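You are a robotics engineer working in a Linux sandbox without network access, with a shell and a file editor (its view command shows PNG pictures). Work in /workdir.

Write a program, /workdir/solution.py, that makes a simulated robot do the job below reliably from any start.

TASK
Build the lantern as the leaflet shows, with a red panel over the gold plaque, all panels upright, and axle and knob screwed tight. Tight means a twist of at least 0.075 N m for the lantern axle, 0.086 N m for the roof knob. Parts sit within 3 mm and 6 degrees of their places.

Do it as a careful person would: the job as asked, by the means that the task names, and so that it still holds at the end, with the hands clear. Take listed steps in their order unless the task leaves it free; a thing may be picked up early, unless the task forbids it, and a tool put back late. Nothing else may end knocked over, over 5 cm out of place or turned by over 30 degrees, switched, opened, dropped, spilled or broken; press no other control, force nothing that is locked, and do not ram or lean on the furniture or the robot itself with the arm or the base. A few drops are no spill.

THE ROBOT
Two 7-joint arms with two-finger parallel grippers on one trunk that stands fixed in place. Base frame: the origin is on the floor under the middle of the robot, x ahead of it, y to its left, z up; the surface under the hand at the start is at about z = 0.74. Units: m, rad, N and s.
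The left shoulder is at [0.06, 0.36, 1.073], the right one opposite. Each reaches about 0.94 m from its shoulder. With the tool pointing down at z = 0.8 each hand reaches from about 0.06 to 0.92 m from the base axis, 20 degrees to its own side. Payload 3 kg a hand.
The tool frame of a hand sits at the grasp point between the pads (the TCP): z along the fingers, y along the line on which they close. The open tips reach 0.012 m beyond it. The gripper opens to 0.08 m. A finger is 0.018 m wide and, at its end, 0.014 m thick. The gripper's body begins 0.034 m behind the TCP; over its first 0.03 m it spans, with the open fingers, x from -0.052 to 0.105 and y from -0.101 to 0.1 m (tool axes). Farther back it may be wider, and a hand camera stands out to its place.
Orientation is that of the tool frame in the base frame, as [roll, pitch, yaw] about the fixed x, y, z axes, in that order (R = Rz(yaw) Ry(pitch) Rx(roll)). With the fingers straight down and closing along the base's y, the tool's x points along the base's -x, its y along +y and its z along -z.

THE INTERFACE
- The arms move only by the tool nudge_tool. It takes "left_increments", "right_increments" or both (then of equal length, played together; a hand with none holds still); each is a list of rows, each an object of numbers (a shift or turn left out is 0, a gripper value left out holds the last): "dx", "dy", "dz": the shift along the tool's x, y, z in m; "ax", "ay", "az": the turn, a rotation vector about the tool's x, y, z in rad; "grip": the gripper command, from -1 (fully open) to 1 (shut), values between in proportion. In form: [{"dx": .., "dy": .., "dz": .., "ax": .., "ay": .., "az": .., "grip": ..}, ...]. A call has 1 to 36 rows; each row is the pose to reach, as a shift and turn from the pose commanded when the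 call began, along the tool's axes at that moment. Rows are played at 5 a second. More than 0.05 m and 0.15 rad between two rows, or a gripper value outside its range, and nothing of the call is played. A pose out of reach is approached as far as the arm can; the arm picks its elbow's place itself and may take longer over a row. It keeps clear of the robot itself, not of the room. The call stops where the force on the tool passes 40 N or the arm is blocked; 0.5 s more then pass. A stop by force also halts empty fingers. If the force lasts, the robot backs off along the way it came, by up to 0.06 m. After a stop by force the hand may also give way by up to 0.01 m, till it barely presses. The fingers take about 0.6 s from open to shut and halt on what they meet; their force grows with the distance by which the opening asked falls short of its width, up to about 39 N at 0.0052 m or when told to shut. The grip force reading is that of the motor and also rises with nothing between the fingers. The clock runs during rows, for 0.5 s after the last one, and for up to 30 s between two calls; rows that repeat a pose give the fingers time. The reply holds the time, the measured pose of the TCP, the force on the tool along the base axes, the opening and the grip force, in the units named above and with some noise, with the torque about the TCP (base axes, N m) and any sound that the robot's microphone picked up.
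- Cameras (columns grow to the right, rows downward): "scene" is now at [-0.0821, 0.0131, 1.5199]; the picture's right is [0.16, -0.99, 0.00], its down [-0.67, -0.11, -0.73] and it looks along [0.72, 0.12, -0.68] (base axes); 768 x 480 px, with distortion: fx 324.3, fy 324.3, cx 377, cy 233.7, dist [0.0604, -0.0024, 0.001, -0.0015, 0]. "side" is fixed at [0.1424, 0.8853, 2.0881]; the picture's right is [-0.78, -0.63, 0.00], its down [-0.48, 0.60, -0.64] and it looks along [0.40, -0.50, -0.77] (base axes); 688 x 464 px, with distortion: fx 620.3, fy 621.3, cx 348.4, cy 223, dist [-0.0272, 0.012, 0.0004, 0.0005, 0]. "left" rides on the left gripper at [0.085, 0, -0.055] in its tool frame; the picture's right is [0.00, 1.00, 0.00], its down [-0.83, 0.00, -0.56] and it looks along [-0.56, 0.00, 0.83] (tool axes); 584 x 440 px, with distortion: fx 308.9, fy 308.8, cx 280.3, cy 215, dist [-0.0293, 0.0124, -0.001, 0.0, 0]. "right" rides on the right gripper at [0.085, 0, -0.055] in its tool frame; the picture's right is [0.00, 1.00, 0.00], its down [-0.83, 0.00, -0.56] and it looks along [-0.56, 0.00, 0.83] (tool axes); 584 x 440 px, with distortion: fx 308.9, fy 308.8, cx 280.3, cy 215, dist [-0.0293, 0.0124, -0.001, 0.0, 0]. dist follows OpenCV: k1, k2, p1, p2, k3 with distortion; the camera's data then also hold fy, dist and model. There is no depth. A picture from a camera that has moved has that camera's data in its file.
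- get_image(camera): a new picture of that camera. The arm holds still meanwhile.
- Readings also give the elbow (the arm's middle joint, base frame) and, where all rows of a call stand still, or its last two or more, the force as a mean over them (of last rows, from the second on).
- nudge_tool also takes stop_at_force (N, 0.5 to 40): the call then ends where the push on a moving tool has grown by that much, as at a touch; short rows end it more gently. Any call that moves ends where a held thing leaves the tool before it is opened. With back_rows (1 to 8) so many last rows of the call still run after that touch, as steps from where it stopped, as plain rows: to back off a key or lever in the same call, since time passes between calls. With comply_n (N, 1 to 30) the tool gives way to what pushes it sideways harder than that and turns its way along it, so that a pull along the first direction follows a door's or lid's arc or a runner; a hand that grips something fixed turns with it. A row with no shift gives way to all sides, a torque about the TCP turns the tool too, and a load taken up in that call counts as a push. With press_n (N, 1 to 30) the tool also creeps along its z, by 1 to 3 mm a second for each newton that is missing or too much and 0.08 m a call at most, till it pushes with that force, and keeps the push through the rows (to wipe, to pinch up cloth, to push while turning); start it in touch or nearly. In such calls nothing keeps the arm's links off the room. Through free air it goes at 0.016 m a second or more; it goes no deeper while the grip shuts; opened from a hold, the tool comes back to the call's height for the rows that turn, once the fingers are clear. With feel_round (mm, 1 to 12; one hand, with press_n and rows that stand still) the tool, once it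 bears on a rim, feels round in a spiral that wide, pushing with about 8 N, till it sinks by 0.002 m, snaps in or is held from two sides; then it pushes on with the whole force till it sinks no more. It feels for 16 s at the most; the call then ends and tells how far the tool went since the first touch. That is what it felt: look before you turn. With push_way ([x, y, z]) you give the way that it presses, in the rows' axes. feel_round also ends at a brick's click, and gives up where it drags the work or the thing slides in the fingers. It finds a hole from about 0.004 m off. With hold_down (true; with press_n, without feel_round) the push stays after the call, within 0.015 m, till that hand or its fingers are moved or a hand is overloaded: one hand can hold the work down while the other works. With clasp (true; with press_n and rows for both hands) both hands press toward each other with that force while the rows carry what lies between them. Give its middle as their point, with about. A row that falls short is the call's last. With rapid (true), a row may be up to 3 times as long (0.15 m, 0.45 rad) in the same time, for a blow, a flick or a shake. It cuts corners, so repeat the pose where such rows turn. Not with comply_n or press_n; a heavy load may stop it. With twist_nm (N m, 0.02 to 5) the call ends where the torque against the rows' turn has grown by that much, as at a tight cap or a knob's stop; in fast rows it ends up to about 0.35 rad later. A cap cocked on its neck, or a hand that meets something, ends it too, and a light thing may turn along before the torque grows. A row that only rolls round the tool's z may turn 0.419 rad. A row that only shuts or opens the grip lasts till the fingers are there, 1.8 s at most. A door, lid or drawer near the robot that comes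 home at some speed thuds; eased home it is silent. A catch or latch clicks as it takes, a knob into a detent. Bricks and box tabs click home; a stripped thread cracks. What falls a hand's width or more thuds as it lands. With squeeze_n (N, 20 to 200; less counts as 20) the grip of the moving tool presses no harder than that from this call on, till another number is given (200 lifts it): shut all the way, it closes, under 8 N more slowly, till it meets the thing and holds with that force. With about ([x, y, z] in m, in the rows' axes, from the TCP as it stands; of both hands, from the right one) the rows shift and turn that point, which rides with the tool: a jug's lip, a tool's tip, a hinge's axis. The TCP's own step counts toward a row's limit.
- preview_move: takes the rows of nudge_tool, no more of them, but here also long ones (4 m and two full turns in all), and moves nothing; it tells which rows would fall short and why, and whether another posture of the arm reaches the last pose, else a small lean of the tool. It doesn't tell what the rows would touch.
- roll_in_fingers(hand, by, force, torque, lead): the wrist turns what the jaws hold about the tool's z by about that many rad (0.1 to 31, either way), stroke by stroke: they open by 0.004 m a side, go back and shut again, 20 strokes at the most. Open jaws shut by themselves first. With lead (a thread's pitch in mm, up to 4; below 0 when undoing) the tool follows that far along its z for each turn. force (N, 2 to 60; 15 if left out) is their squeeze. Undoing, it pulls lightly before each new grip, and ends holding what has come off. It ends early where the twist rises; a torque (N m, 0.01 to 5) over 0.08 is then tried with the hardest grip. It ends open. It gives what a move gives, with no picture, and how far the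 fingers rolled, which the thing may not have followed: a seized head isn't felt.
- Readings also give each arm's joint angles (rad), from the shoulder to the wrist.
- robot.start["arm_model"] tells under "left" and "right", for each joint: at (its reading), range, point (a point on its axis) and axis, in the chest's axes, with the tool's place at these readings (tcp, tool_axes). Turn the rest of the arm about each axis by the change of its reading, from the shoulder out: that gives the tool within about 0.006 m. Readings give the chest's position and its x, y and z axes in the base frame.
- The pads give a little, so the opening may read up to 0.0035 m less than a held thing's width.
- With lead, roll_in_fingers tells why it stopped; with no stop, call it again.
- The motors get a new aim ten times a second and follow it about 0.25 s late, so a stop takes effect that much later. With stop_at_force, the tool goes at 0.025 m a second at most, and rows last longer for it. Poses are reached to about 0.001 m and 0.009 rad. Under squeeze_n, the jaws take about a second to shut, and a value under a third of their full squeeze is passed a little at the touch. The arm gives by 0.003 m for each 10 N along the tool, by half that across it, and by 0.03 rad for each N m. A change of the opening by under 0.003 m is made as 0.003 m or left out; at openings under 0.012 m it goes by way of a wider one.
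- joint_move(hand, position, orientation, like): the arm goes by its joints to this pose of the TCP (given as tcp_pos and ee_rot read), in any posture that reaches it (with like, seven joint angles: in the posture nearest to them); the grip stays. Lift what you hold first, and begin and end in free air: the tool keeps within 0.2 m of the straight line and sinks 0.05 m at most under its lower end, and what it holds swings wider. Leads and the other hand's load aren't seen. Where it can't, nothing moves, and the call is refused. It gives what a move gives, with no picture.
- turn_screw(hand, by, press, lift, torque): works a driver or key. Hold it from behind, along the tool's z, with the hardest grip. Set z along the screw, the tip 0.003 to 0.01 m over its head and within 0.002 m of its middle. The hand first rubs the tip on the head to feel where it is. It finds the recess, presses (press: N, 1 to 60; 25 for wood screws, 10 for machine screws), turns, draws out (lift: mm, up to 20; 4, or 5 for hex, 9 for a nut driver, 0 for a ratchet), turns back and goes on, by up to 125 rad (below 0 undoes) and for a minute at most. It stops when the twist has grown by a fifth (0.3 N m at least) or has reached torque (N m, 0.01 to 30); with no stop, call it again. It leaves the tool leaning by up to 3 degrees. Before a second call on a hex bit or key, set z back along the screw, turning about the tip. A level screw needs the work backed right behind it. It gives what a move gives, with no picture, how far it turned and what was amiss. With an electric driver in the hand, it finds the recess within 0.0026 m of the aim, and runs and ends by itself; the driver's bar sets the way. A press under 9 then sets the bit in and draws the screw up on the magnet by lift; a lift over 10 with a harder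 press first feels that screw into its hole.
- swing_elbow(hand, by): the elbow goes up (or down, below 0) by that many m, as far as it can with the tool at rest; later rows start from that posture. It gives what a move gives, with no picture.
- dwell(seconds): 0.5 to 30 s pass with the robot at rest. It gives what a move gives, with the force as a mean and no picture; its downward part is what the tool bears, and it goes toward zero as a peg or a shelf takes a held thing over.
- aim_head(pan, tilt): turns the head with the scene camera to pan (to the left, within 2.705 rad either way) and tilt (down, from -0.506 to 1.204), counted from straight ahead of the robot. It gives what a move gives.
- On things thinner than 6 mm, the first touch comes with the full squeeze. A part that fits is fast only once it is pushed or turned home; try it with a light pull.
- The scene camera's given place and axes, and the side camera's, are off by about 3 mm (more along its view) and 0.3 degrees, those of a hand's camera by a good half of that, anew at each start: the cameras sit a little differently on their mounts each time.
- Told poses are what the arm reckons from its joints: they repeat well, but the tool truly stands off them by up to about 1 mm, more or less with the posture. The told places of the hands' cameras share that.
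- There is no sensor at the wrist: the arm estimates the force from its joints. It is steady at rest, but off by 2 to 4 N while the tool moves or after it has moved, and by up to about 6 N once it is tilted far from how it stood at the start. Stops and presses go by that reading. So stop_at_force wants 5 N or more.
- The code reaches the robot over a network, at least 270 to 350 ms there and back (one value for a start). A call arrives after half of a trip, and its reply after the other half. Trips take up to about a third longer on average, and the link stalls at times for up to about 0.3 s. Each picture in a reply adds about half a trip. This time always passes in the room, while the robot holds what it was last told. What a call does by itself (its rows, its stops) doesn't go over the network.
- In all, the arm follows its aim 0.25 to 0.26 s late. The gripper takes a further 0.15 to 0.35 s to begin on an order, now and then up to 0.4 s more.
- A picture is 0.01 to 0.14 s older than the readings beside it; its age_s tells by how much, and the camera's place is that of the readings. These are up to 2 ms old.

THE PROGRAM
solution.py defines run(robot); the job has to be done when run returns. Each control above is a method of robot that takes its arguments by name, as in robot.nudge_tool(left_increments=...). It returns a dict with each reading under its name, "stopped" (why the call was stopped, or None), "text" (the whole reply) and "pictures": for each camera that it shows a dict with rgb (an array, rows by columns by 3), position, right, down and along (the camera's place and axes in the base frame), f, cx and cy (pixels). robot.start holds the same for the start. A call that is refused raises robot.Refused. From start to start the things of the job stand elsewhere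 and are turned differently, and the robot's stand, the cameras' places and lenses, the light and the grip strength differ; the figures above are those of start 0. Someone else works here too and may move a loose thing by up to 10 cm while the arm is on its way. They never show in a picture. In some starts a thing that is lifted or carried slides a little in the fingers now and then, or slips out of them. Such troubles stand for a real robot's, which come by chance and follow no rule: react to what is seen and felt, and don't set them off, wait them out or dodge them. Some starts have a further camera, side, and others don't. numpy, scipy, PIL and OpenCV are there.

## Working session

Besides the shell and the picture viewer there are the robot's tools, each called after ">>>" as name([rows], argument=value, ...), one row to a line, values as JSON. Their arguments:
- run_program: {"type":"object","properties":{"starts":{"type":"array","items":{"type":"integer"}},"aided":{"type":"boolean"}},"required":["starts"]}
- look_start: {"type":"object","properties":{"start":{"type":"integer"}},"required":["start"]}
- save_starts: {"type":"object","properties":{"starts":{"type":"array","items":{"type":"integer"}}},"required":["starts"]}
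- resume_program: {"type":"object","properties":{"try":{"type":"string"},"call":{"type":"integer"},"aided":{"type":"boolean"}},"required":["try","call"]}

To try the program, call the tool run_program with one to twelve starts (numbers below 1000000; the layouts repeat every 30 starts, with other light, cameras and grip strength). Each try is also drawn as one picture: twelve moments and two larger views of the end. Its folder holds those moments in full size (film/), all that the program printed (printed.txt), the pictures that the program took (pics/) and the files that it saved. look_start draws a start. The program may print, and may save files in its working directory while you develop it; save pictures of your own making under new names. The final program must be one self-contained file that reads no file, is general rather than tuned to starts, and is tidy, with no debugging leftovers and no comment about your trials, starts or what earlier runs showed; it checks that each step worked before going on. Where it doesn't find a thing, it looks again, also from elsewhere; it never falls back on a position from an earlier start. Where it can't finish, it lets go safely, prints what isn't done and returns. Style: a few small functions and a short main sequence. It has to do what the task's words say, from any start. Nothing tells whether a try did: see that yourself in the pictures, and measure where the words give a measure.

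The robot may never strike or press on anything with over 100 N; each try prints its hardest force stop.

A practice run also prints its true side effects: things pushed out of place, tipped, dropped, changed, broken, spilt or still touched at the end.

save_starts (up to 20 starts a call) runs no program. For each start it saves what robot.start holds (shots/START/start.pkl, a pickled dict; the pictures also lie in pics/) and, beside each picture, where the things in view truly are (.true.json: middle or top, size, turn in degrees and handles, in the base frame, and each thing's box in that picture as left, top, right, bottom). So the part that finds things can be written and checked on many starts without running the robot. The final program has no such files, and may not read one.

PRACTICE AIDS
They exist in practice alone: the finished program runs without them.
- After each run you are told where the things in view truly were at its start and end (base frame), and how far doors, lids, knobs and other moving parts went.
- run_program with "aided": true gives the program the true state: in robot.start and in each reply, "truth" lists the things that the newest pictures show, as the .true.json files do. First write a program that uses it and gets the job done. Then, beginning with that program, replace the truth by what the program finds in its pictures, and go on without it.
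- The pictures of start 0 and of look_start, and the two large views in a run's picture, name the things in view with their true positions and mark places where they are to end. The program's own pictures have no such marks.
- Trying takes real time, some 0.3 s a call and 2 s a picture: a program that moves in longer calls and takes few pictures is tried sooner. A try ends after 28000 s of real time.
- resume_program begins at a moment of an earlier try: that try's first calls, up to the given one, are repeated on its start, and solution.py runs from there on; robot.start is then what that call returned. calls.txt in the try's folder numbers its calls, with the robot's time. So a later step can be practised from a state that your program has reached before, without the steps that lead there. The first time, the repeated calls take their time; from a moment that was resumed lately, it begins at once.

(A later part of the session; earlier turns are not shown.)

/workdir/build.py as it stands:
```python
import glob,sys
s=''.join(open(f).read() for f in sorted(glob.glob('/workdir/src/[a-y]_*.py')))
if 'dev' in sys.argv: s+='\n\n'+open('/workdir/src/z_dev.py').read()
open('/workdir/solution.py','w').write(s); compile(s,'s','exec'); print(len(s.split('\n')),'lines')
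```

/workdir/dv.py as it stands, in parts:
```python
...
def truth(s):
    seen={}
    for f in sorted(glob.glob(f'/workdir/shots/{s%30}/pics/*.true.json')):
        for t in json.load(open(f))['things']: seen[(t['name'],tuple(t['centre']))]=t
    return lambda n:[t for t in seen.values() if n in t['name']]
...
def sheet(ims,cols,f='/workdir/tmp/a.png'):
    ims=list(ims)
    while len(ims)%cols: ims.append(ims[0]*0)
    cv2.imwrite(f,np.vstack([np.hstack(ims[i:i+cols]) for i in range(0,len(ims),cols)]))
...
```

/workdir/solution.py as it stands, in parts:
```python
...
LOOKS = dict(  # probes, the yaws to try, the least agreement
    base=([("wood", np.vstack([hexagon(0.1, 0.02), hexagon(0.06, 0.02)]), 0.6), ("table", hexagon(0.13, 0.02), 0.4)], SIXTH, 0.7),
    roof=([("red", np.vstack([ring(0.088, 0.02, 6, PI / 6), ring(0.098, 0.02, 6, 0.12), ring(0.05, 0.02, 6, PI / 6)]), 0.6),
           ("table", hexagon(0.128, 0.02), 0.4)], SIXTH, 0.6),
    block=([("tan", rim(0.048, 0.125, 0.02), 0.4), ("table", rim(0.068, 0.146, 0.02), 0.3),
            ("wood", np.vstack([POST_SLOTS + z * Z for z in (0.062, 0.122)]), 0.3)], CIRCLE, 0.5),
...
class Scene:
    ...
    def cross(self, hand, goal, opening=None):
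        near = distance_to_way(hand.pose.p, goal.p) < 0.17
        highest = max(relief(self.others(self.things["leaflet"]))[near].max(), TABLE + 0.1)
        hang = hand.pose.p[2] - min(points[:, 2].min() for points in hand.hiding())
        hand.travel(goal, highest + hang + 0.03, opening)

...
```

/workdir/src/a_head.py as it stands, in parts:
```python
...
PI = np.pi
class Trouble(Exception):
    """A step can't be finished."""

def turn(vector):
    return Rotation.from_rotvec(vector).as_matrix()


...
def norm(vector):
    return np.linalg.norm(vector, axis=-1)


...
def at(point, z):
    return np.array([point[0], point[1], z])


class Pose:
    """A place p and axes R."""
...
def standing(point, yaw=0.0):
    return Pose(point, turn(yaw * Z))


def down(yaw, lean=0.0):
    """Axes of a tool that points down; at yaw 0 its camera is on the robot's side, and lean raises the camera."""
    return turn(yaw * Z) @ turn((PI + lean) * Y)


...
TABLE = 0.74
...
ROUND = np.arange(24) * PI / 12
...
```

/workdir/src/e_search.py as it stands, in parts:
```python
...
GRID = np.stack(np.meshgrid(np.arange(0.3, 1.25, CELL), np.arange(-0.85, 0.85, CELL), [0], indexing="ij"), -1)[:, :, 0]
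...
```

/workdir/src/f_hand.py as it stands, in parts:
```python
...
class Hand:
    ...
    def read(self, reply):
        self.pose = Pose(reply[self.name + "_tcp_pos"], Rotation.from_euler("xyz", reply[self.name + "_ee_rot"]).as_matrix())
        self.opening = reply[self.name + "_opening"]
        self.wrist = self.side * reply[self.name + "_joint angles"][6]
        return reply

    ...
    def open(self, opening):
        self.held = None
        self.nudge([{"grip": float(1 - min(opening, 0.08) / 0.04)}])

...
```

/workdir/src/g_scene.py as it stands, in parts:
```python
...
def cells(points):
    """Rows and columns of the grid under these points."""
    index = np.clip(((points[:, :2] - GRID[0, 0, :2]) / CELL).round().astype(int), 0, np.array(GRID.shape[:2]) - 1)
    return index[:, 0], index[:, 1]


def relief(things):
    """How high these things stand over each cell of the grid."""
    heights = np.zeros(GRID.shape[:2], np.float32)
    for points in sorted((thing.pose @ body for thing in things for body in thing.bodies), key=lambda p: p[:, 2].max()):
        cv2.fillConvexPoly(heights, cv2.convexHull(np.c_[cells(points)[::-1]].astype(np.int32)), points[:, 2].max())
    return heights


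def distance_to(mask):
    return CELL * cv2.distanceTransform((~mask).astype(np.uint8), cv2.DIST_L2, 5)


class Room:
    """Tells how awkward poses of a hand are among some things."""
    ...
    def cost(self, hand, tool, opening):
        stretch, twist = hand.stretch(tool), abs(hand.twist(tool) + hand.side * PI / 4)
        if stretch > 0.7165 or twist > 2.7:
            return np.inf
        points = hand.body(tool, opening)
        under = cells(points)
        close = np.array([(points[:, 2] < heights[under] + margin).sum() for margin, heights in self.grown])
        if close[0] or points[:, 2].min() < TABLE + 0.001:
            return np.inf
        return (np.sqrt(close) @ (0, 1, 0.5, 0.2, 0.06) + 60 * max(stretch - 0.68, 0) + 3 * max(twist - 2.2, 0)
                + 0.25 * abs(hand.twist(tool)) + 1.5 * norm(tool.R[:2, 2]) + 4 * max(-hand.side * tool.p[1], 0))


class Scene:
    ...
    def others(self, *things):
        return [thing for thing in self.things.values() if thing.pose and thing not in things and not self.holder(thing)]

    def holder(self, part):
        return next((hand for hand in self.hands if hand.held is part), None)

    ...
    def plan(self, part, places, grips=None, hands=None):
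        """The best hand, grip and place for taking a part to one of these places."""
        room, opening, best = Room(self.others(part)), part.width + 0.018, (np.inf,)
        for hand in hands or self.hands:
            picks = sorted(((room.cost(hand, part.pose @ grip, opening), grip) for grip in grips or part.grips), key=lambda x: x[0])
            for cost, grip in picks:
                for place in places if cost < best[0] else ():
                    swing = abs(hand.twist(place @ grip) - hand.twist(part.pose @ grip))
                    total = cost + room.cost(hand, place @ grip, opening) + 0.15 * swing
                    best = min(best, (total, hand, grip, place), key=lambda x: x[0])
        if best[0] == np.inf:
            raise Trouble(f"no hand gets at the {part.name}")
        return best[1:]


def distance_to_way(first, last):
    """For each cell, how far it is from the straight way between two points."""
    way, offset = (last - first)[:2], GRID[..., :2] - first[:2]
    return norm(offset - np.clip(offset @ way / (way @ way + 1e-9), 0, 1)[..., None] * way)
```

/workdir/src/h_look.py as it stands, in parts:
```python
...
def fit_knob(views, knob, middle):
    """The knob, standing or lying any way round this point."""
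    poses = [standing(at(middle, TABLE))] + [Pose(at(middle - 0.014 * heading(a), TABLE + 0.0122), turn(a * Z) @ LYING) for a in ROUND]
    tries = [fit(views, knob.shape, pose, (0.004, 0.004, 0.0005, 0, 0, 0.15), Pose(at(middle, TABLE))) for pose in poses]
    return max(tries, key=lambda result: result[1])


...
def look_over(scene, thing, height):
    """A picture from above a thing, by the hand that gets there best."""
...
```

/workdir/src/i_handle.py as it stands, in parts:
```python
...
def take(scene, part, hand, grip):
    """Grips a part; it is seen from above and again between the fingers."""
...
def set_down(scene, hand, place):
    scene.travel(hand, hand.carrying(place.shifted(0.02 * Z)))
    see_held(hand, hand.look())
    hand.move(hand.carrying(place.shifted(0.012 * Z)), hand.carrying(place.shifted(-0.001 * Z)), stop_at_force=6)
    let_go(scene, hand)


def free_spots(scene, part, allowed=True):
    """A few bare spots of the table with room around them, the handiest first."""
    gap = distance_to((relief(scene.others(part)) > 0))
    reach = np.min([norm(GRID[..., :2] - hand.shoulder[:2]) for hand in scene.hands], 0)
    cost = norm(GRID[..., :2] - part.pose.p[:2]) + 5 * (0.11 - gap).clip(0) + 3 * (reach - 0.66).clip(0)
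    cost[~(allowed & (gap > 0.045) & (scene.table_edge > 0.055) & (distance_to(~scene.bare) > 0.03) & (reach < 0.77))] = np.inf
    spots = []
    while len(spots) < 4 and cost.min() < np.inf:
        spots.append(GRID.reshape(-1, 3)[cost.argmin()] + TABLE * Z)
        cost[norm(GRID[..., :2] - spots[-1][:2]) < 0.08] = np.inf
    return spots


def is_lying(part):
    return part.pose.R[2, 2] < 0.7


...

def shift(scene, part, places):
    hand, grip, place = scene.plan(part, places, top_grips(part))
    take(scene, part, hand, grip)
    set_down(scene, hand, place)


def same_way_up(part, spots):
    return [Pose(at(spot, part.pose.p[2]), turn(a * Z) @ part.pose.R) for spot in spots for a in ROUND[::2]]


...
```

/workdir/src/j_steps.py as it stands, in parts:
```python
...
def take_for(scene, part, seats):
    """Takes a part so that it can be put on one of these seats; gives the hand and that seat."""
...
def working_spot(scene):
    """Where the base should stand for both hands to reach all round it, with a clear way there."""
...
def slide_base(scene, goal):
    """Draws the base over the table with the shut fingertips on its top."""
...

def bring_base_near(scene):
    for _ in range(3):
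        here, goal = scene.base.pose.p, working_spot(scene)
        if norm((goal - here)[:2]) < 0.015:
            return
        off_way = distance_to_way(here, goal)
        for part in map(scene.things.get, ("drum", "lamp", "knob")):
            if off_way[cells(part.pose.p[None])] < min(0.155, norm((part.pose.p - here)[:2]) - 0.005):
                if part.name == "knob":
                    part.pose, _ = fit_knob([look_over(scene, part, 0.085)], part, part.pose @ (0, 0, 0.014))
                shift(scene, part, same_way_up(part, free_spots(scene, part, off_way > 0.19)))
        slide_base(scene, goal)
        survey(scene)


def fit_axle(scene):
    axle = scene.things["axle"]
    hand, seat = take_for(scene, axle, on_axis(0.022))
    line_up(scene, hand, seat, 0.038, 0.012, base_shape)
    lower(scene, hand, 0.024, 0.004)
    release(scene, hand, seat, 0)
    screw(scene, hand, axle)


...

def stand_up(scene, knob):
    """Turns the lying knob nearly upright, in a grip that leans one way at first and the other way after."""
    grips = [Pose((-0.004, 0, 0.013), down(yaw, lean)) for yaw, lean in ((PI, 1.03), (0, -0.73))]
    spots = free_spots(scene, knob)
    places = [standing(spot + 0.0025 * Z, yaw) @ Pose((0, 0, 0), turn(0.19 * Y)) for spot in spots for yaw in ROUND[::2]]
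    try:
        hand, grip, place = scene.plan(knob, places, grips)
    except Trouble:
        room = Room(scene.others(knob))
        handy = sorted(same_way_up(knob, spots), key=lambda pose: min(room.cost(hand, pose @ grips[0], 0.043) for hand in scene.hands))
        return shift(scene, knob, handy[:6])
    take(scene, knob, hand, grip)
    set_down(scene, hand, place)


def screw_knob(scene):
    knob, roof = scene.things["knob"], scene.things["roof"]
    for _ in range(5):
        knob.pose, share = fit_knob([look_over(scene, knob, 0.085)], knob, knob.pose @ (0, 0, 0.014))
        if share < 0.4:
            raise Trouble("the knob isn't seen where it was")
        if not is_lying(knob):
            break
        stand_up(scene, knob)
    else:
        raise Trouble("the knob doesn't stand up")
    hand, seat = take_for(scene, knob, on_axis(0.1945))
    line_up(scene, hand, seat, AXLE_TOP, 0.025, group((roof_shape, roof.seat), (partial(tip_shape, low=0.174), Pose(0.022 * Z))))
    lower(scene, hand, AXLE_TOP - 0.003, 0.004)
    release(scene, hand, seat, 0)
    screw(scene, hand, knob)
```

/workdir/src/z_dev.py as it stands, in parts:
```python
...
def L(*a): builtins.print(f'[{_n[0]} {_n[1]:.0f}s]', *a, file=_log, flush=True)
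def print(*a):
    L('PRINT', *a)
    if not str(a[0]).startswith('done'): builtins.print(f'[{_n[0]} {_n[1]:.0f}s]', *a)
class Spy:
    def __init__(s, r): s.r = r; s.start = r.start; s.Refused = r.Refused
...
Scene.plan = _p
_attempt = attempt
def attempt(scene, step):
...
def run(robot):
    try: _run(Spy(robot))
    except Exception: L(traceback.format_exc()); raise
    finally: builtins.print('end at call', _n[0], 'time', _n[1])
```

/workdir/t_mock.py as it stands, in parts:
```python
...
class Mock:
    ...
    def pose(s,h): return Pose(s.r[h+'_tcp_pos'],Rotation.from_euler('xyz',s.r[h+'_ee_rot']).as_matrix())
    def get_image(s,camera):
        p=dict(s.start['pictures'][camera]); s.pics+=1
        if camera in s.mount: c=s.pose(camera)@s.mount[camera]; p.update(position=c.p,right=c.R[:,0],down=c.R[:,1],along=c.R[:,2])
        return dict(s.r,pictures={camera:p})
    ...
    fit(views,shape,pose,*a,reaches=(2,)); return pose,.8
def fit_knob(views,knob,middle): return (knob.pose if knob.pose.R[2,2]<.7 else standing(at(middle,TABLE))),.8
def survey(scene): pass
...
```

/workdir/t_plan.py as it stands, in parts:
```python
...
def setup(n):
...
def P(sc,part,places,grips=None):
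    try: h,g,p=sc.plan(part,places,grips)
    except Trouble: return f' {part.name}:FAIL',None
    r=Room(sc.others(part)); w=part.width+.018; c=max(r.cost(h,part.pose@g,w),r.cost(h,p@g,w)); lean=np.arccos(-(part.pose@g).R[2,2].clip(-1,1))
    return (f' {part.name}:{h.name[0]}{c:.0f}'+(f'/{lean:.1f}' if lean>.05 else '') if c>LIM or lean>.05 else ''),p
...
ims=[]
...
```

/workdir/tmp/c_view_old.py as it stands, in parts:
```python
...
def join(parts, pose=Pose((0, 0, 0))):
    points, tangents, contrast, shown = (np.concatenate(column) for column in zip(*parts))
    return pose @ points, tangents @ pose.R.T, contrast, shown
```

```bash
cd /workdir && python - <<'E'
def sub(f,a,b,n=1):
    s=open(f).read(); assert a in s,(f,a); open(f,'w').write(s.replace(a,b,n))
sub('src/g_scene.py','points[:, 2].min() < TABLE + 0.001','points[:, 2].min() < TABLE')
sub('src/h_look.py','(0.004, 0.004, 0.0005, 0, 0, 0.15)','(0.004, 0.004, 0, 0, 0, 0.15)')
f='src/j_steps.py'
s=open(f).read(); a=s.index('def stand_up'); b=s.index('def screw_knob')
s=s[:a]+s[b:]
s=s.replace('def bring_base_near','''def see_knob(scene):
    knob = scene.things["knob"]
    knob.pose, share = fit_knob([look_over(scene, knob, 0.085)], knob, knob.pose @ (0, 0, 0.014))
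    if share < 0.4:
        raise Trouble("the knob isn't seen where it was")


def stand_up(scene, knob, spots):
    """Turns the lying knob nearly upright, in a grip that leans one way at first and the other way after."""
    grips = [Pose((-0.004, 0, 0.013), down(yaw, lean)) for yaw, lean in ((PI, 1.03), (0, -0.73))]
    places = [standing(spot + 0.0025 * Z, yaw) @ Pose((0, 0, 0), turn(0.19 * Y)) for spot in spots for yaw in ROUND[::2]]
    try:
        hand, grip, place = scene.plan(knob, places, grips)
    except Trouble:
        room = Room(scene.others(knob))
        handy = sorted(same_way_up(knob, spots), key=lambda pose: min(room.cost(hand, pose @ grips[0], 0.043) for hand in scene.hands))
        return shift(scene, knob, handy[:6])
    take(scene, knob, hand, grip)
    set_down(scene, hand, place)


def park(scene, part, allowed):
    if part.name == "knob":
        see_knob(scene)
    spots = free_spots(scene, part, allowed)
    if is_lying(part):
        return stand_up(scene, part, spots)
    shift(scene, part, same_way_up(part, spots))


def bring_base_near''')
s=s.replace('''                if part.name == "knob":
                    part.pose, _ = fit_knob([look_over(scene, part, 0.085)], part, part.pose @ (0, 0, 0.014))
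                shift(scene, part, same_way_up(part, free_spots(scene, part, off_way > 0.19)))
''','''                park(scene, part, off_way > 0.19)
''')
s=s.replace('''        knob.pose, share = fit_knob([look_over(scene, knob, 0.085)], knob, knob.pose @ (0, 0, 0.014))
        if share < 0.4:
            raise Trouble("the knob isn't seen where it was")
        if not is_lying(knob):
            break
        stand_up(scene, knob)
''','''        see_knob(scene)
        if not is_lying(knob):
            break
        stand_up(scene, knob, free_spots(scene, knob))
''')
open(f,'w').write(s)
sub('t_mock.py',"(knob.pose if knob.pose.R[2,2]<.7","(Pose(at(knob.pose.p,TABLE+.0122),knob.pose.R) if knob.pose.R[2,2]<.7")
E
python t_mock.py $(seq 0 29) 2>&1 | cut -c1-200
```

```text
0 calls 183 pics 87 sim time 525 cpu 2
1 calls 182 pics 87 sim time 520 cpu 2
2 calls 174 pics 83 sim time 499 cpu 2
3 calls 172 pics 83 sim time 488 cpu 3
4 calls 162 pics 80 sim time 458 cpu 2
5 calls 177 pics 83 sim time 514 cpu 2
6 calls 188 pics 90 sim time 529 cpu 3
trouble: no hand gets at the knob
trouble: no hand gets at the knob
trouble: no hand gets at the knob
Stopped: no hand gets at the knob. Not done: knob
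7 calls 157 pics 74 sim time 414 cpu 2
8 calls 179 pics 86 sim time 520 cpu 3
trouble: no hand gets at the knob
trouble: no hand gets at the knob
trouble: no hand gets at the knob
Stopped: no hand gets at the knob. Not done: bringing the base within reach, axle, lamp, drum, post 1, post 2, post 3, post 4, post 5, post 6, red panel on side 1, red panel on side 3, red panel on si
9 calls 23 pics 9 sim time 59 cpu 1
10 calls 182 pics 86 sim time 519 cpu 3
11 calls 180 pics 86 sim time 513 cpu 2
12 calls 173 pics 83 sim time 497 cpu 2
13 calls 180 pics 87 sim time 512 cpu 2
14 calls 191 pics 90 sim time 549 cpu 3
trouble: no hand gets at the knob
trouble: no hand gets at the knob
trouble: no hand gets at the knob
Stopped: no hand gets at the knob. Not done: knob
15 calls 159 pics 74 sim time 424 cpu 2
16 calls 182 pics 86 sim time 520 cpu 2
17 calls 181 pics 86 sim time 511 cpu 2
18 calls 187 pics 90 sim time 534 cpu 3
19 calls 186 pics 90 sim time 534 cpu 2
trouble: no hand gets at the knob
trouble: no hand gets at the knob
trouble: no hand gets at the knob
Stopped: no hand gets at the knob. Not done: knob
20 calls 157 pics 74 sim time 413 cpu 2
21 calls 171 pics 83 sim time 487 cpu 2
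22 calls 184 pics 86 sim time 528 cpu 2
23 calls 181 pics 86 sim time 511 cpu 3
trouble: no hand gets at the knob
trouble: no hand gets at the knob
trouble: no hand gets at the knob
Stopped: no hand gets at the knob. Not done: knob
24 calls 170 pics 78 sim time 475 cpu 2
25 calls 181 pics 87 sim time 512 cpu 2
26 calls 191 pics 90 sim time 551 cpu 3
27 calls 179 pics 86 sim time 502 cpu 2
28 calls 172 pics 83 sim time 489 cpu 2
29 calls 175 pics 83 sim time 493 cpu 2
```

```bash
cd /workdir && cat > t2.py <<'E'
import sys; args=sys.argv[1:]; sys.argv=['x']
exec(open('/workdir/t_mock.py').read())
def attempt(s,step): return step(s)
_pl=Scene.plan; _S=Scene; import builtins
def print(*a):
    if a[0]!='done:': builtins.print(*[str(x)[:60] for x in a])
def pl(self,part,places,grips=None,**k):
    if part.name=='knob':
        room=Room(self.others(part)); print('plan',part.pose.p,part.pose.R[:,2],len(places),[float(round(min(room.cost(h,part.pose@g,.043) for g in grips or part.grips),1)) for h in self.hands],[float(round(min([room.cost(h,p@g,.043) for g in grips or part.grips for p in places]+[99]),1)) for h in self.hands])
    return _pl(self,part,places,grips,**k)
Scene.plan=pl; ims=[]
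for n in map(int,args):
    Scene=_S; SC=setup(n); m=Mock(n); SC.robot=m
    for h in SC.hands: h.robot=m
    Scene=lambda r:SC; print(n,[t['centre'] for t in truth(n)('knob')]); run(m)
    sc=SC; im=np.dstack([(sc.table_edge>0)*90+sc.bare*60]*3).astype(np.uint8); h=relief(sc.others()); im[h>0]=np.c_[(h[h>0]-.74)*1200,255-(h[h>0]-.74)*1200,0*h[h>0]+80].clip(0,255)
    ims.append(cv2.putText(im[20:200,30:-30][::-1,::-1].copy(),str(n),(3,18),0,.6,(255,255,255),2))
sheet(ims,3)
E
python t2.py 7 9 15 20 24
```

```text
7 []
plan [ 0.624  -0.158   0.7522] [0.7539 0.657  0.    ] 48 [inf, inf] [1.6, 0.8]
plan [ 0.624  -0.158   0.7522] [0.7539 0.657  0.    ] 6 [inf, inf] [0.9, 0.1]
Stopped: no hand gets at the knob. Not done: knob
9 []
plan [0.572  0.002  0.7522] [-0.9111  0.4121  0.    ] 48 [inf, inf] [0.9, 99.0]
plan [0.572  0.002  0.7522] [-0.9111  0.4121  0.    ] 6 [inf, 2.7] [0.3, 99.0]
Stopped: no hand gets at the knob. Not done: bringing the base within reach, axle, lamp, drum, post 1, po
15 []
plan [ 0.624  -0.338   0.7522] [-0.7597  0.6503  0.    ] 48 [inf, inf] [99.0, 0.8]
plan [ 0.624  -0.338   0.7522] [-0.7597  0.6503  0.    ] 6 [inf, inf] [99.0, 0.0]
Stopped: no hand gets at the knob. Not done: knob
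20 []
plan [ 0.72   -0.222   0.7522] [0.4081 0.9129 0.    ] 48 [inf, inf] [2.4, 0.8]
plan [ 0.72   -0.222   0.7522] [0.4081 0.9129 0.    ] 6 [inf, inf] [1.9, 0.2]
Stopped: no hand gets at the knob. Not done: knob
24 []
plan [ 0.484  -0.154   0.7522] [ 0.4242 -0.9056  0.    ] 48 [inf, 2.0] [1.6, 0.8]
plan [ 0.5023 -0.1087  0.74  ] [0. 0. 1.] 24 [inf, inf] [3.1, 3.0]
Stopped: no hand gets at the knob. Not done: knob
```

View /workdir/tmp/a.png

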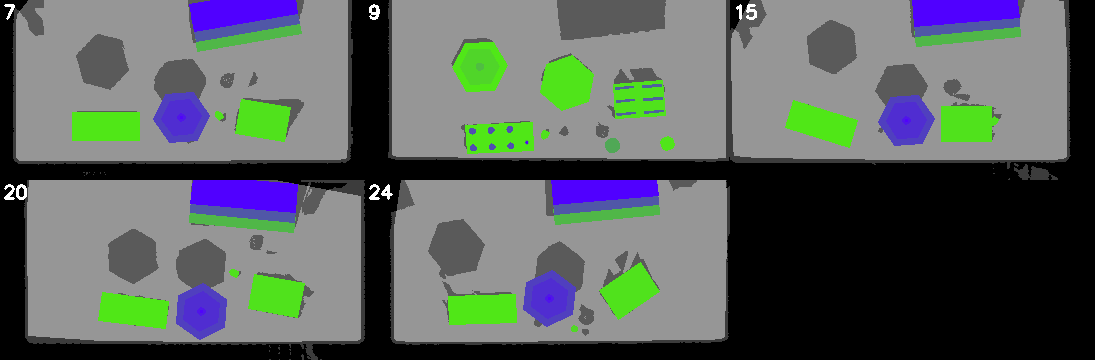

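```bash
cd /workdir && python - <<'E'
def sub(f,a,b,n=1):
    s=open(f).read(); assert a in s,(f,a); open(f,'w').write(s.replace(a,b,n))
f='src/i_handle.py'
s=open(f).read(); a=s.index('def free_spots'); b=s.index('def shift(')
s=s[:a]+'''def free_spots(scene, part, allowed):
    """For each hand, a few bare spots of the table with room around them."""
    gap, spots = distance_to(relief(scene.others(part)) > 0), []
    allowed = allowed & (gap > 0.045) & (scene.table_edge > 0.055) & (distance_to(~scene.bare) > 0.03)
    for hand in scene.hands:
        reach = norm(GRID[..., :2] - hand.shoulder[:2])
        cost = norm(GRID[..., :2] - part.pose.p[:2]) + 5 * (0.11 - gap).clip(0) + 3 * (reach - 0.66).clip(0)
        cost[~allowed | (reach > 0.77)] = np.inf
        for _ in range(3):
            if cost.min() < np.inf:
                spots.append(GRID.reshape(-1, 3)[cost.argmin()] + TABLE * Z)
                cost[norm(GRID[..., :2] - spots[-1][:2]) < 0.08] = np.inf
    return spots


def is_lying(part):
    return part.pose.R[2, 2] < 0.7


def top_grips(part):
    """Grips from above, on a part that stands or on the lying knob."""
    ways = [(yaw, level + lean) for yaw, level in ((PI, PI / 2), (0, -PI / 2)) for lean in (0, -0.4, 0.4, 0.7)]
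    return [Pose((-0.004, 0, 0.013), down(*way)) for way in ways] if is_lying(part) else part.grips


'''+s[b:]
open(f,'w').write(s)
f='src/j_steps.py'
s=open(f).read(); a=s.index('def park'); b=s.index('def fit_axle')
s=s[:a]+'''def ready_knob(scene, off_way):
    """Has the knob stand upright, this far off the lantern's way."""
    knob = scene.things["knob"]
    for _ in range(5):
        see_knob(scene)
        spots = free_spots(scene, knob, off_way > 0.24)
        if is_lying(knob):
            stand_up(scene, knob, spots)
        elif off_way[cells(knob.pose.p[None])] < 0.22:
            shift(scene, knob, same_way_up(knob, spots))
        else:
            return
    raise Trouble("the knob doesn't stand up")


def bring_base_near(scene):
    for attempt in range(3):
        here, goal = scene.base.pose.p, working_spot(scene)
        off_way = distance_to_way(here, goal)

        def in_the_way(part):
            return off_way[cells(part.pose.p[None])] < min(0.155, norm((part.pose.p - here)[:2]) - 0.005)
        for part in filter(in_the_way, map(scene.things.get, ("drum", "lamp"))):
            shift(scene, part, same_way_up(part, free_spots(scene, part, off_way > 0.19)))
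        if attempt == 0 or in_the_way(scene.things["knob"]):
            try:
                ready_knob(scene, off_way)
            except OutOfReach:
                if in_the_way(scene.things["knob"]):
                    raise
        if norm((goal - here)[:2]) < 0.015:
            return
        slide_base(scene, goal)
        survey(scene)


'''+s[b:]
a=s.index('    for _ in range(5):\n        see_knob(scene)\n        if not is_lying'); b=s.index('    hand, seat = take_for(scene, knob')
s=s[:a]+'''    if not scene.holder(knob):
        ready_knob(scene, 0.05 + distance_to_way(scene.base.pose.p, scene.base.pose.p))
'''+s[b:]
s=s.replace('''    except Trouble:
        room = Room(scene.others(knob))
        handy = sorted(same_way_up(knob, spots), key=lambda pose: min(room.cost(hand, pose @ grips[0], 0.043) for hand in scene.hands))
        return shift(scene, knob, handy[:6])''','''    except OutOfReach:
        room = Room(scene.others(knob))
        handy = [pose for pose in same_way_up(knob, spots) if min(room.cost(hand, pose @ grips[0], 0.043) for hand in scene.hands) < 4]
        return shift(scene, knob, handy)''').replace('for attempt in range(3)','for slides in range(3)').replace('if attempt == 0 or','if slides == 0 or')
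open(f,'w').write(s)
sub('src/a_head.py','def turn(','''class OutOfReach(Trouble):
    """No hand gets at a thing."""


def turn(''')
sub('src/g_scene.py','raise Trouble(f"no hand','raise OutOfReach(f"no hand')
sub('src/h_look.py','raise Trouble(f"no hand','raise OutOfReach(f"no hand')
E
python t_mock.py $(seq 0 29) 2>&1 | cut -c1-100 | grep -v trouble | awk '{printf "%s | ", $0} NR%3==0{print ""}'
```

```text
0 calls 183 pics 88 sim time 524 cpu 2 | 1 calls 185 pics 88 sim time 534 cpu 2 | 2 calls 175 pics 84 sim time 506 cpu 2 | 
3 calls 174 pics 84 sim time 506 cpu 2 | 4 calls 162 pics 81 sim time 462 cpu 2 | 5 calls 177 pics 84 sim time 519 cpu 2 | 
6 calls 191 pics 91 sim time 542 cpu 3 | 7 calls 183 pics 88 sim time 514 cpu 2 | 8 calls 190 pics 91 sim time 546 cpu 2 | 
9 calls 194 pics 91 sim time 548 cpu 2 | 10 calls 184 pics 87 sim time 532 cpu 2 | 11 calls 189 pics 91 sim time 530 cpu 2 | 
12 calls 182 pics 88 sim time 522 cpu 2 | 13 calls 181 pics 88 sim time 507 cpu 2 | 14 calls 192 pics 91 sim time 554 cpu 2 | 
Stopped: no hand gets at the knob. Not done: knob | 15 calls 160 pics 75 sim time 429 cpu 2 | 16 calls 181 pics 87 sim time 517 cpu 2 | 
17 calls 183 pics 87 sim time 518 cpu 2 | 18 calls 180 pics 87 sim time 511 cpu 3 | 19 calls 186 pics 91 sim time 535 cpu 2 | 
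20 calls 184 pics 88 sim time 513 cpu 2 | 21 calls 172 pics 84 sim time 489 cpu 2 | 22 calls 185 pics 87 sim time 528 cpu 2 | 
23 calls 183 pics 87 sim time 515 cpu 3 | 24 calls 179 pics 84 sim time 526 cpu 2 | 25 calls 182 pics 88 sim time 519 cpu 2 | 
26 calls 191 pics 91 sim time 539 cpu 3 | 27 calls 180 pics 87 sim time 505 cpu 2 | 28 calls 173 pics 84 sim time 492 cpu 2 | 
29 calls 173 pics 84 sim time 487 cpu 2 | 
```

```bash
cd /workdir && cat > src/k_main.py <<'E'
# ---------------------------------------------------------------- the job

def clear_hands(scene):
    for hand in scene.hands:
        scene.cross(hand, Pose((0.42, 0.5 * hand.side, 1.12), down(0)))


def recover(scene):
    """Frees the hands of what they were about and looks at the table anew."""
    lost = []
    for hand in scene.hands:
        if hand.held:
            hand.read(scene.robot.dwell(seconds=2))
            if hand.opening < hand.held.width / 2:
                lost.append(hand.held)
                hand.open(0.03)
        elif hand.pose.p[2] < 1.0:
            hand.open(hand.opening + 0.01)
    survey(scene)
    if any(part.slot or part.name not in LOOKS for part in lost):
        raise Trouble(f"the {lost[0].name} is lost")


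def attempt(scene, step):
    fitted = [part for part in scene.things.values() if part.seat]
    for tries_left in (2, 1, 0):
        try:
            return step(scene)
        except Trouble as trouble:
            print("trouble:", trouble)
            if not tries_left or fitted != [part for part in scene.things.values() if part.seat]:
                raise
            recover(scene)


def all_steps():
    steps = [("finding the parts", survey), ("bringing the base within reach", bring_base_near), ("axle", fit_axle),
             ("lamp", partial(thread_on, name="lamp", z=0.024, hover=0.04)),
             ("drum", partial(thread_on, name="drum", z=0.064, hover=0.03))]
    steps += [(f"post {k + 1}", partial(set_post, socket=k)) for k in range(6)]
    steps += [(f"{colour} panel on side {k + 1}", partial(set_panel, colour=colour, side=k))
              for colour, sides in (("red", (0, 2, 4)), ("yellow", (1, 3, 5))) for k in sides]
    return steps + [("roof", put_roof), ("knob", screw_knob)]


def run(robot):
    scene, steps = Scene(robot), all_steps()
    while steps:
        try:
            attempt(scene, steps[0][1])
        except (Trouble, robot.Refused) as trouble:
            print(f"Stopped: {trouble}. Not done:", ", ".join(name for name, _ in steps))
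            break
        print("done:", steps.pop(0)[0])
    clear_hands(scene)
E
python - <<'E'
f='/workdir/src/z_dev.py'
s=open(f).read(); a=s.index('_attempt = attempt')
s=s[:a]+'''_attempt = attempt; _k = [0]
def _pp(P): return P and (P.p, P.R)
def attempt(scene, step):
    st = dict(k=_k[0], n=_n[0], things={k: (_pp(t.pose), t.slot, _pp(t.seat)) for k, t in scene.things.items()}, err=[h.camera_error for h in scene.hands], plaque=scene.plaque_known,
              edge=None if scene.bare is None else np.packbits(scene.table_edge > 0), bare=None if scene.bare is None else np.packbits(scene.bare))
    pickle.dump(st, open(f'state_{_n[0]:04d}.pkl', 'wb')); _k[0] += 1
    return _attempt(scene, step)
_run = run; RESUME = None
def run(robot):
    global all_steps, Scene
    if RESUME:
        st = pickle.loads(RESUME); _n[0] = st['n']; _k[0] = st['k']; steps = all_steps()[st['k']:]; all_steps = lambda: steps
        class R2:
            start = dict(robot.start, pictures={h: robot.get_image(camera=h)['pictures'][h] for h in ('left', 'right')})
        sc = Scene(R2); spy = Spy(robot); sc.robot = spy; sc.plaque_known = st['plaque']; _n[0] += 2
        for h, e in zip(sc.hands, st['err']): h.camera_error = e; h.robot = spy
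        for k, (p, slot, seat) in st['things'].items(): t = sc.things[k]; t.pose = p and Pose(*p); t.slot = slot; t.seat = seat and Pose(*seat)
        un = lambda b: np.unpackbits(b)[:GRID[..., 0].size].reshape(GRID.shape[:2]) > 0
        top = un(st['edge']); sc.table_edge = distance_to(~top) + .01 * top; sc.bare = un(st['bare']); Scene = lambda r: sc
    try: _run(Spy(robot))
    except Exception: L(traceback.format_exc()); raise
    finally: builtins.print('end at call', _n[0], 'time', _n[1])
'''
s=s.replace("builtins.print(f'[{_n[0]} {_n[1]:.0f}s]', *a)\n","builtins.print(f'[{_n[0]} {_n[1]:.0f}s]', *[str(x)[:110] for x in a])\n")
open(f,'w').write(s)
open('/workdir/build.py','w').write('''import glob,sys
s=''.join(open(f).read() for f in sorted(glob.glob('/workdir/src/[a-y]_*.py')))
if 'dev' in sys.argv: s+='\\n\\n'+open('/workdir/src/z_dev.py').read()
if len(sys.argv)>3: s+=f"RESUME = {open(glob.glob(f'/workdir/runs/{sys.argv[2]}*/state_{int(sys.argv[3]):04d}.pkl')[0],'rb').read()!r}\\n"
open('/workdir/solution.py','w').write(s); compile(s,'s','exec'); print(len(s.split('\\n')),'lines')
''')
E
python t_mock.py 3 && python build.py dev
```

```text
3 calls 174 pics 84 sim time 506 cpu 3
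1297 lines
```

>>> run_program(starts=[37,43,51,55])

```text
start 37: the program ran to its end; ended at 954 s after 335 calls; force stops 0; side effects: none; picture: runs/024_start37/film.png
truly, at the start (base frame, m): lantern base middle [0.756, 0.014, 0.759], turned 155.0 degrees; ring lamp middle [0.545, -0.034, 0.75], turned 178.0 degrees; carp drum middle [0.77, -0.178, 0.775], turned 88.0 degrees; grooved post middle [0.559, 0.411, 0.817], turned 0.0 degrees; grooved post middle [0.559, 0.336, 0.817], turned 0.0 degrees; grooved post middle [0.558, 0.261, 0.817], turned 0.0 degrees; grooved post middle [0.625, 0.411, 0.817], turned 0.0 degrees; grooved post middle [0.625, 0.336, 0.817], turned 0.0 degrees; grooved post middle [0.624, 0.261, 0.817], turned 0.0 degrees; red silk panel middle [0.575, -0.261, 0.809], turned -100.0 degrees; yellow silk panel middle [0.556, -0.369, 0.809], turned -100.0 degrees; red silk panel middle [0.626, -0.269, 0.809], turned -100.0 degrees; yellow silk panel middle [0.608, -0.378, 0.809], turned -100.0 degrees; red silk panel middle [0.677, -0.278, 0.809], turned -100.0 degrees; yellow silk panel middle [0.654, -0.386, 0.809], turned -100.0 degrees; lantern roof middle [0.844, 0.318, 0.767], turned -45.0 degrees
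truly, at the end (base frame, m): lantern base middle [0.634, 0.006, 0.759], turned 141.0 degrees; ring lamp middle [0.631, 0.002, 0.774], turned 176.0 degrees; carp drum middle [0.631, 0.001, 0.839], turned 125.0 degrees; grooved post middle [0.565, 0.056, 0.819], turned 21.0 degrees; grooved post middle [0.645, 0.086, 0.819], turned -39.0 degrees; grooved post middle [0.711, 0.033, 0.819], turned 22.0 degrees; grooved post middle [0.698, -0.052, 0.819], turned -39.0 degrees; grooved post middle [0.618, -0.082, 0.819], turned -99.0 degrees; grooved post middle [0.552, -0.028, 0.819], turned -39.0 degrees; red silk panel middle [0.678, 0.059, 0.825], turned -39.0 degrees; yellow silk panel middle [0.606, 0.072, 0.825], turned -160.0 degrees; red silk panel middle [0.559, 0.014, 0.825], turned -99.0 degrees; yellow silk panel middle [0.584, -0.055, 0.825], turned -40.0 degrees; red silk panel middle [0.657, -0.067, 0.825], turned -159.0 degrees; yellow silk panel middle [0.704, -0.008, 0.825], turned -99.0 degrees; lantern roof middle [0.632, 0.003, 0.907], turned -99.0 degrees
[8 15s] trouble: the lamp isn't seen where it was
[101 318s] trouble: the lantern isn't seen where it was
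end at call 335 time 954.2

start 43: the program ran to its end; ended at 103 s after 46 calls; force stops 0; side effects: lantern knob on the floor; picture: runs/024_start43/film.png
truly, at the start (base frame, m): lantern base middle [0.807, 0.041, 0.759], turned -101.0 degrees; ring lamp middle [0.678, 0.262, 0.75], turned -105.0 degrees; carp drum middle [0.63, 0.086, 0.775], turned 114.0 degrees; grooved post middle [0.526, 0.456, 0.817], turned 1.0 degrees; grooved post middle [0.527, 0.381, 0.817], turned 1.0 degrees; grooved post middle [0.528, 0.306, 0.817], turned 1.0 degrees; grooved post middle [0.592, 0.457, 0.817], turned 1.0 degrees; grooved post middle [0.593, 0.382, 0.817], turned 1.0 degrees; grooved post middle [0.594, 0.307, 0.817], turned 1.0 degrees; red silk panel middle [0.583, -0.202, 0.809], turned -89.0 degrees; yellow silk panel middle [0.585, -0.312, 0.809], turned -89.0 degrees; red silk panel middle [0.635, -0.201, 0.809], turned -89.0 degrees; yellow silk panel middle [0.637, -0.311, 0.809], turned -89.0 degrees; red silk panel middle [0.687, -0.2, 0.809], turned -89.0 degrees; yellow silk panel middle [0.684, -0.31, 0.809], turned -89.0 degrees; lantern roof middle [0.88, 0.314, 0.767], turned -177.0 degrees
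truly, at the end (base frame, m): lantern base middle [0.807, 0.041, 0.759], turned -101.0 degrees; ring lamp middle [0.678, 0.262, 0.75], turned -105.0 degrees; carp drum middle [0.715, 0.438, 0.775], turned 174.0 degrees; grooved post middle [0.526, 0.456, 0.817], turned 1.0 degrees; grooved post middle [0.527, 0.381, 0.817], turned 1.0 degrees; grooved post middle [0.528, 0.306, 0.817], turned 1.0 degrees; grooved post middle [0.592, 0.457, 0.817], turned 1.0 degrees; grooved post middle [0.593, 0.382, 0.817], turned 1.0 degrees; grooved post middle [0.594, 0.307, 0.817], turned 1.0 degrees; red silk panel middle [0.583, -0.202, 0.809], turned -89.0 degrees; yellow silk panel middle [0.585, -0.312, 0.809], turned -89.0 degrees; red silk panel middle [0.635, -0.201, 0.809], turned -89.0 degrees; yellow silk panel middle [0.637, -0.311, 0.809], turned -89.0 degrees; red silk panel middle [0.687, -0.2, 0.809], turned -89.0 degrees; yellow silk panel middle [0.684, -0.31, 0.809], turned -89.0 degrees; lantern roof middle [0.88, 0.314, 0.767], turned -177.0 degrees
[25 54s] trouble: the right hand stopped in row 5 (right hand): the held thing left the tool; the commanded pose is now the meas
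[35 76s] trouble: the knob isn't seen where it was
[44 96s] trouble: the knob isn't seen where it was
[44 96s] Stopped: the knob isn't seen where it was. Not done: bringing the base within reach, axle, lamp, drum, post 1, post 2, post 3, post 4, post 5, post 6, red panel on
end at call 46 time 102.4

start 51: the program ran to its end; ended at 468 s after 189 calls; force stops 0; side effects: none; picture: runs/024_start51/film.png
truly, at the start (base frame, m): lantern base middle [0.672, 0.003, 0.759], turned -97.0 degrees; ring lamp middle [0.503, -0.068, 0.75], turned -132.0 degrees; carp drum middle [0.792, -0.185, 0.775], turned -116.0 degrees; grooved post middle [0.564, 0.389, 0.817], turned 7.0 degrees; grooved post middle [0.573, 0.314, 0.817], turned 7.0 degrees; grooved post middle [0.582, 0.24, 0.817], turned 7.0 degrees; grooved post middle [0.629, 0.397, 0.817], turned 7.0 degrees; grooved post middle [0.638, 0.323, 0.817], turned 7.0 degrees; grooved post middle [0.647, 0.248, 0.817], turned 7.0 degrees; red silk panel middle [0.538, -0.205, 0.809], turned -104.0 degrees; yellow silk panel middle [0.512, -0.312, 0.809], turned -104.0 degrees; red silk panel middle [0.589, -0.218, 0.809], turned -104.0 degrees; yellow silk panel middle [0.562, -0.324, 0.809], turned -104.0 degrees; red silk panel middle [0.639, -0.23, 0.809], turned -104.0 degrees; yellow silk panel middle [0.608, -0.336, 0.809], turned -104.0 degrees; lantern roof middle [0.894, 0.257, 0.767], turned -89.0 degrees
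truly, at the end (base frame, m): lantern base middle [0.629, 0.003, 0.759], turned -101.0 degrees; ring lamp middle [0.633, 0.002, 0.774], turned -144.0 degrees; carp drum middle [0.632, 0.003, 0.839], turned -96.0 degrees; grooved post middle [0.569, 0.059, 0.819], turned 19.0 degrees; grooved post middle [0.552, -0.024, 0.82], turned -41.0 degrees; grooved post middle [0.616, -0.081, 0.819], turned -102.0 degrees; grooved post middle [0.697, -0.054, 0.819], turned -42.0 degrees; grooved post middle [0.714, 0.03, 0.819], turned 19.0 degrees; grooved post middle [0.65, 0.085, 0.819], turned -41.0 degrees; red silk panel middle [0.561, 0.019, 0.825], turned -101.0 degrees; yellow silk panel middle [0.512, -0.312, 0.809], turned -104.0 degrees; red silk panel middle [0.589, -0.218, 0.809], turned -104.0 degrees; yellow silk panel middle [0.562, -0.324, 0.809], turned -104.0 degrees; red silk panel middle [0.639, -0.23, 0.809], turned -104.0 degrees; yellow silk panel middle [0.608, -0.336, 0.809], turned -104.0 degrees; lantern roof middle [0.894, 0.257, 0.767], turned -89.0 degrees
[187 459s] trouble: the red panel 0 isn't seen in its place
[187 459s] Stopped: the red panel 0 isn't seen in its place. Not done: red panel on side 1, red panel on side 3, red panel on side 5, yellow panel on side 2, yellow panel on side 4,
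end at call 189 time 467.4

start 55: the program ran to its end; ended at 652 s after 279 calls; force stops 0; side effects: none; picture: runs/024_start55/film.png
truly, at the start (base frame, m): lantern base middle [0.745, 0.028, 0.759], turned -112.0 degrees; ring lamp middle [0.52, -0.012, 0.75], turned -130.0 degrees; carp drum middle [0.687, -0.161, 0.775], turned 77.0 degrees; grooved post middle [0.61, 0.468, 0.817], turned -3.0 degrees; grooved post middle [0.606, 0.393, 0.817], turned -3.0 degrees; grooved post middle [0.603, 0.318, 0.817], turned -3.0 degrees; grooved post middle [0.676, 0.465, 0.817], turned -3.0 degrees; grooved post middle [0.672, 0.39, 0.817], turned -3.0 degrees; grooved post middle [0.668, 0.315, 0.817], turned -3.0 degrees; red silk panel middle [0.514, -0.206, 0.809], turned -91.0 degrees; yellow silk panel middle [0.513, -0.316, 0.809], turned -91.0 degrees; red silk panel middle [0.566, -0.206, 0.809], turned -91.0 degrees; yellow silk panel middle [0.565, -0.316, 0.809], turned -91.0 degrees; red silk panel middle [0.618, -0.207, 0.809], turned -91.0 degrees; yellow silk panel middle [0.612, -0.317, 0.809], turned -91.0 degrees; lantern roof middle [0.849, 0.315, 0.767], turned 177.0 degrees
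truly, at the end (base frame, m): lantern base middle [0.628, 0.01, 0.759], turned -141.0 degrees; ring lamp middle [0.63, 0.007, 0.774], turned -111.0 degrees; carp drum middle [0.631, 0.007, 0.839], turned 115.0 degrees; grooved post middle [0.564, -0.047, 0.819], turned -21.0 degrees; grooved post middle [0.552, 0.038, 0.819], turned -81.0 degrees; grooved post middle [0.617, 0.091, 0.819], turned -22.0 degrees; grooved post middle [0.697, 0.06, 0.819], turned 39.0 degrees; grooved post middle [0.71, -0.024, 0.819], turned -22.0 degrees; grooved post middle [0.643, -0.077, 0.819], turned 39.0 degrees; red silk panel middle [0.585, 0.064, 0.825], turned -141.0 degrees; yellow silk panel middle [0.556, -0.314, 0.809], turned -91.0 degrees; red silk panel middle [0.603, -0.062, 0.825], turned 159.0 degrees; yellow silk panel middle [0.567, -0.316, 0.809], turned -91.0 degrees; red silk panel middle [0.704, 0.018, 0.825], turned -81.0 degrees; yellow silk panel middle [0.611, -0.316, 0.809], turned -91.0 degrees; lantern roof middle [0.849, 0.315, 0.767], turned 177.0 degrees
[36 76s] trouble: the left hand stopped in row 8 (left hand): the held thing left the tool; the commanded pose is now the measur
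[104 325s] trouble: the lantern isn't seen where it was
[270 631s] trouble: the right hand stopped in row 5 (right hand): the held thing left the tool; the commanded pose is now the meas
[277 642s] Stopped: the yellow panel 0 is lost. Not done: yellow panel on side 2, yellow panel on side 4, yellow panel on side 6, roof, knob
end at call 279 time 652.1
```

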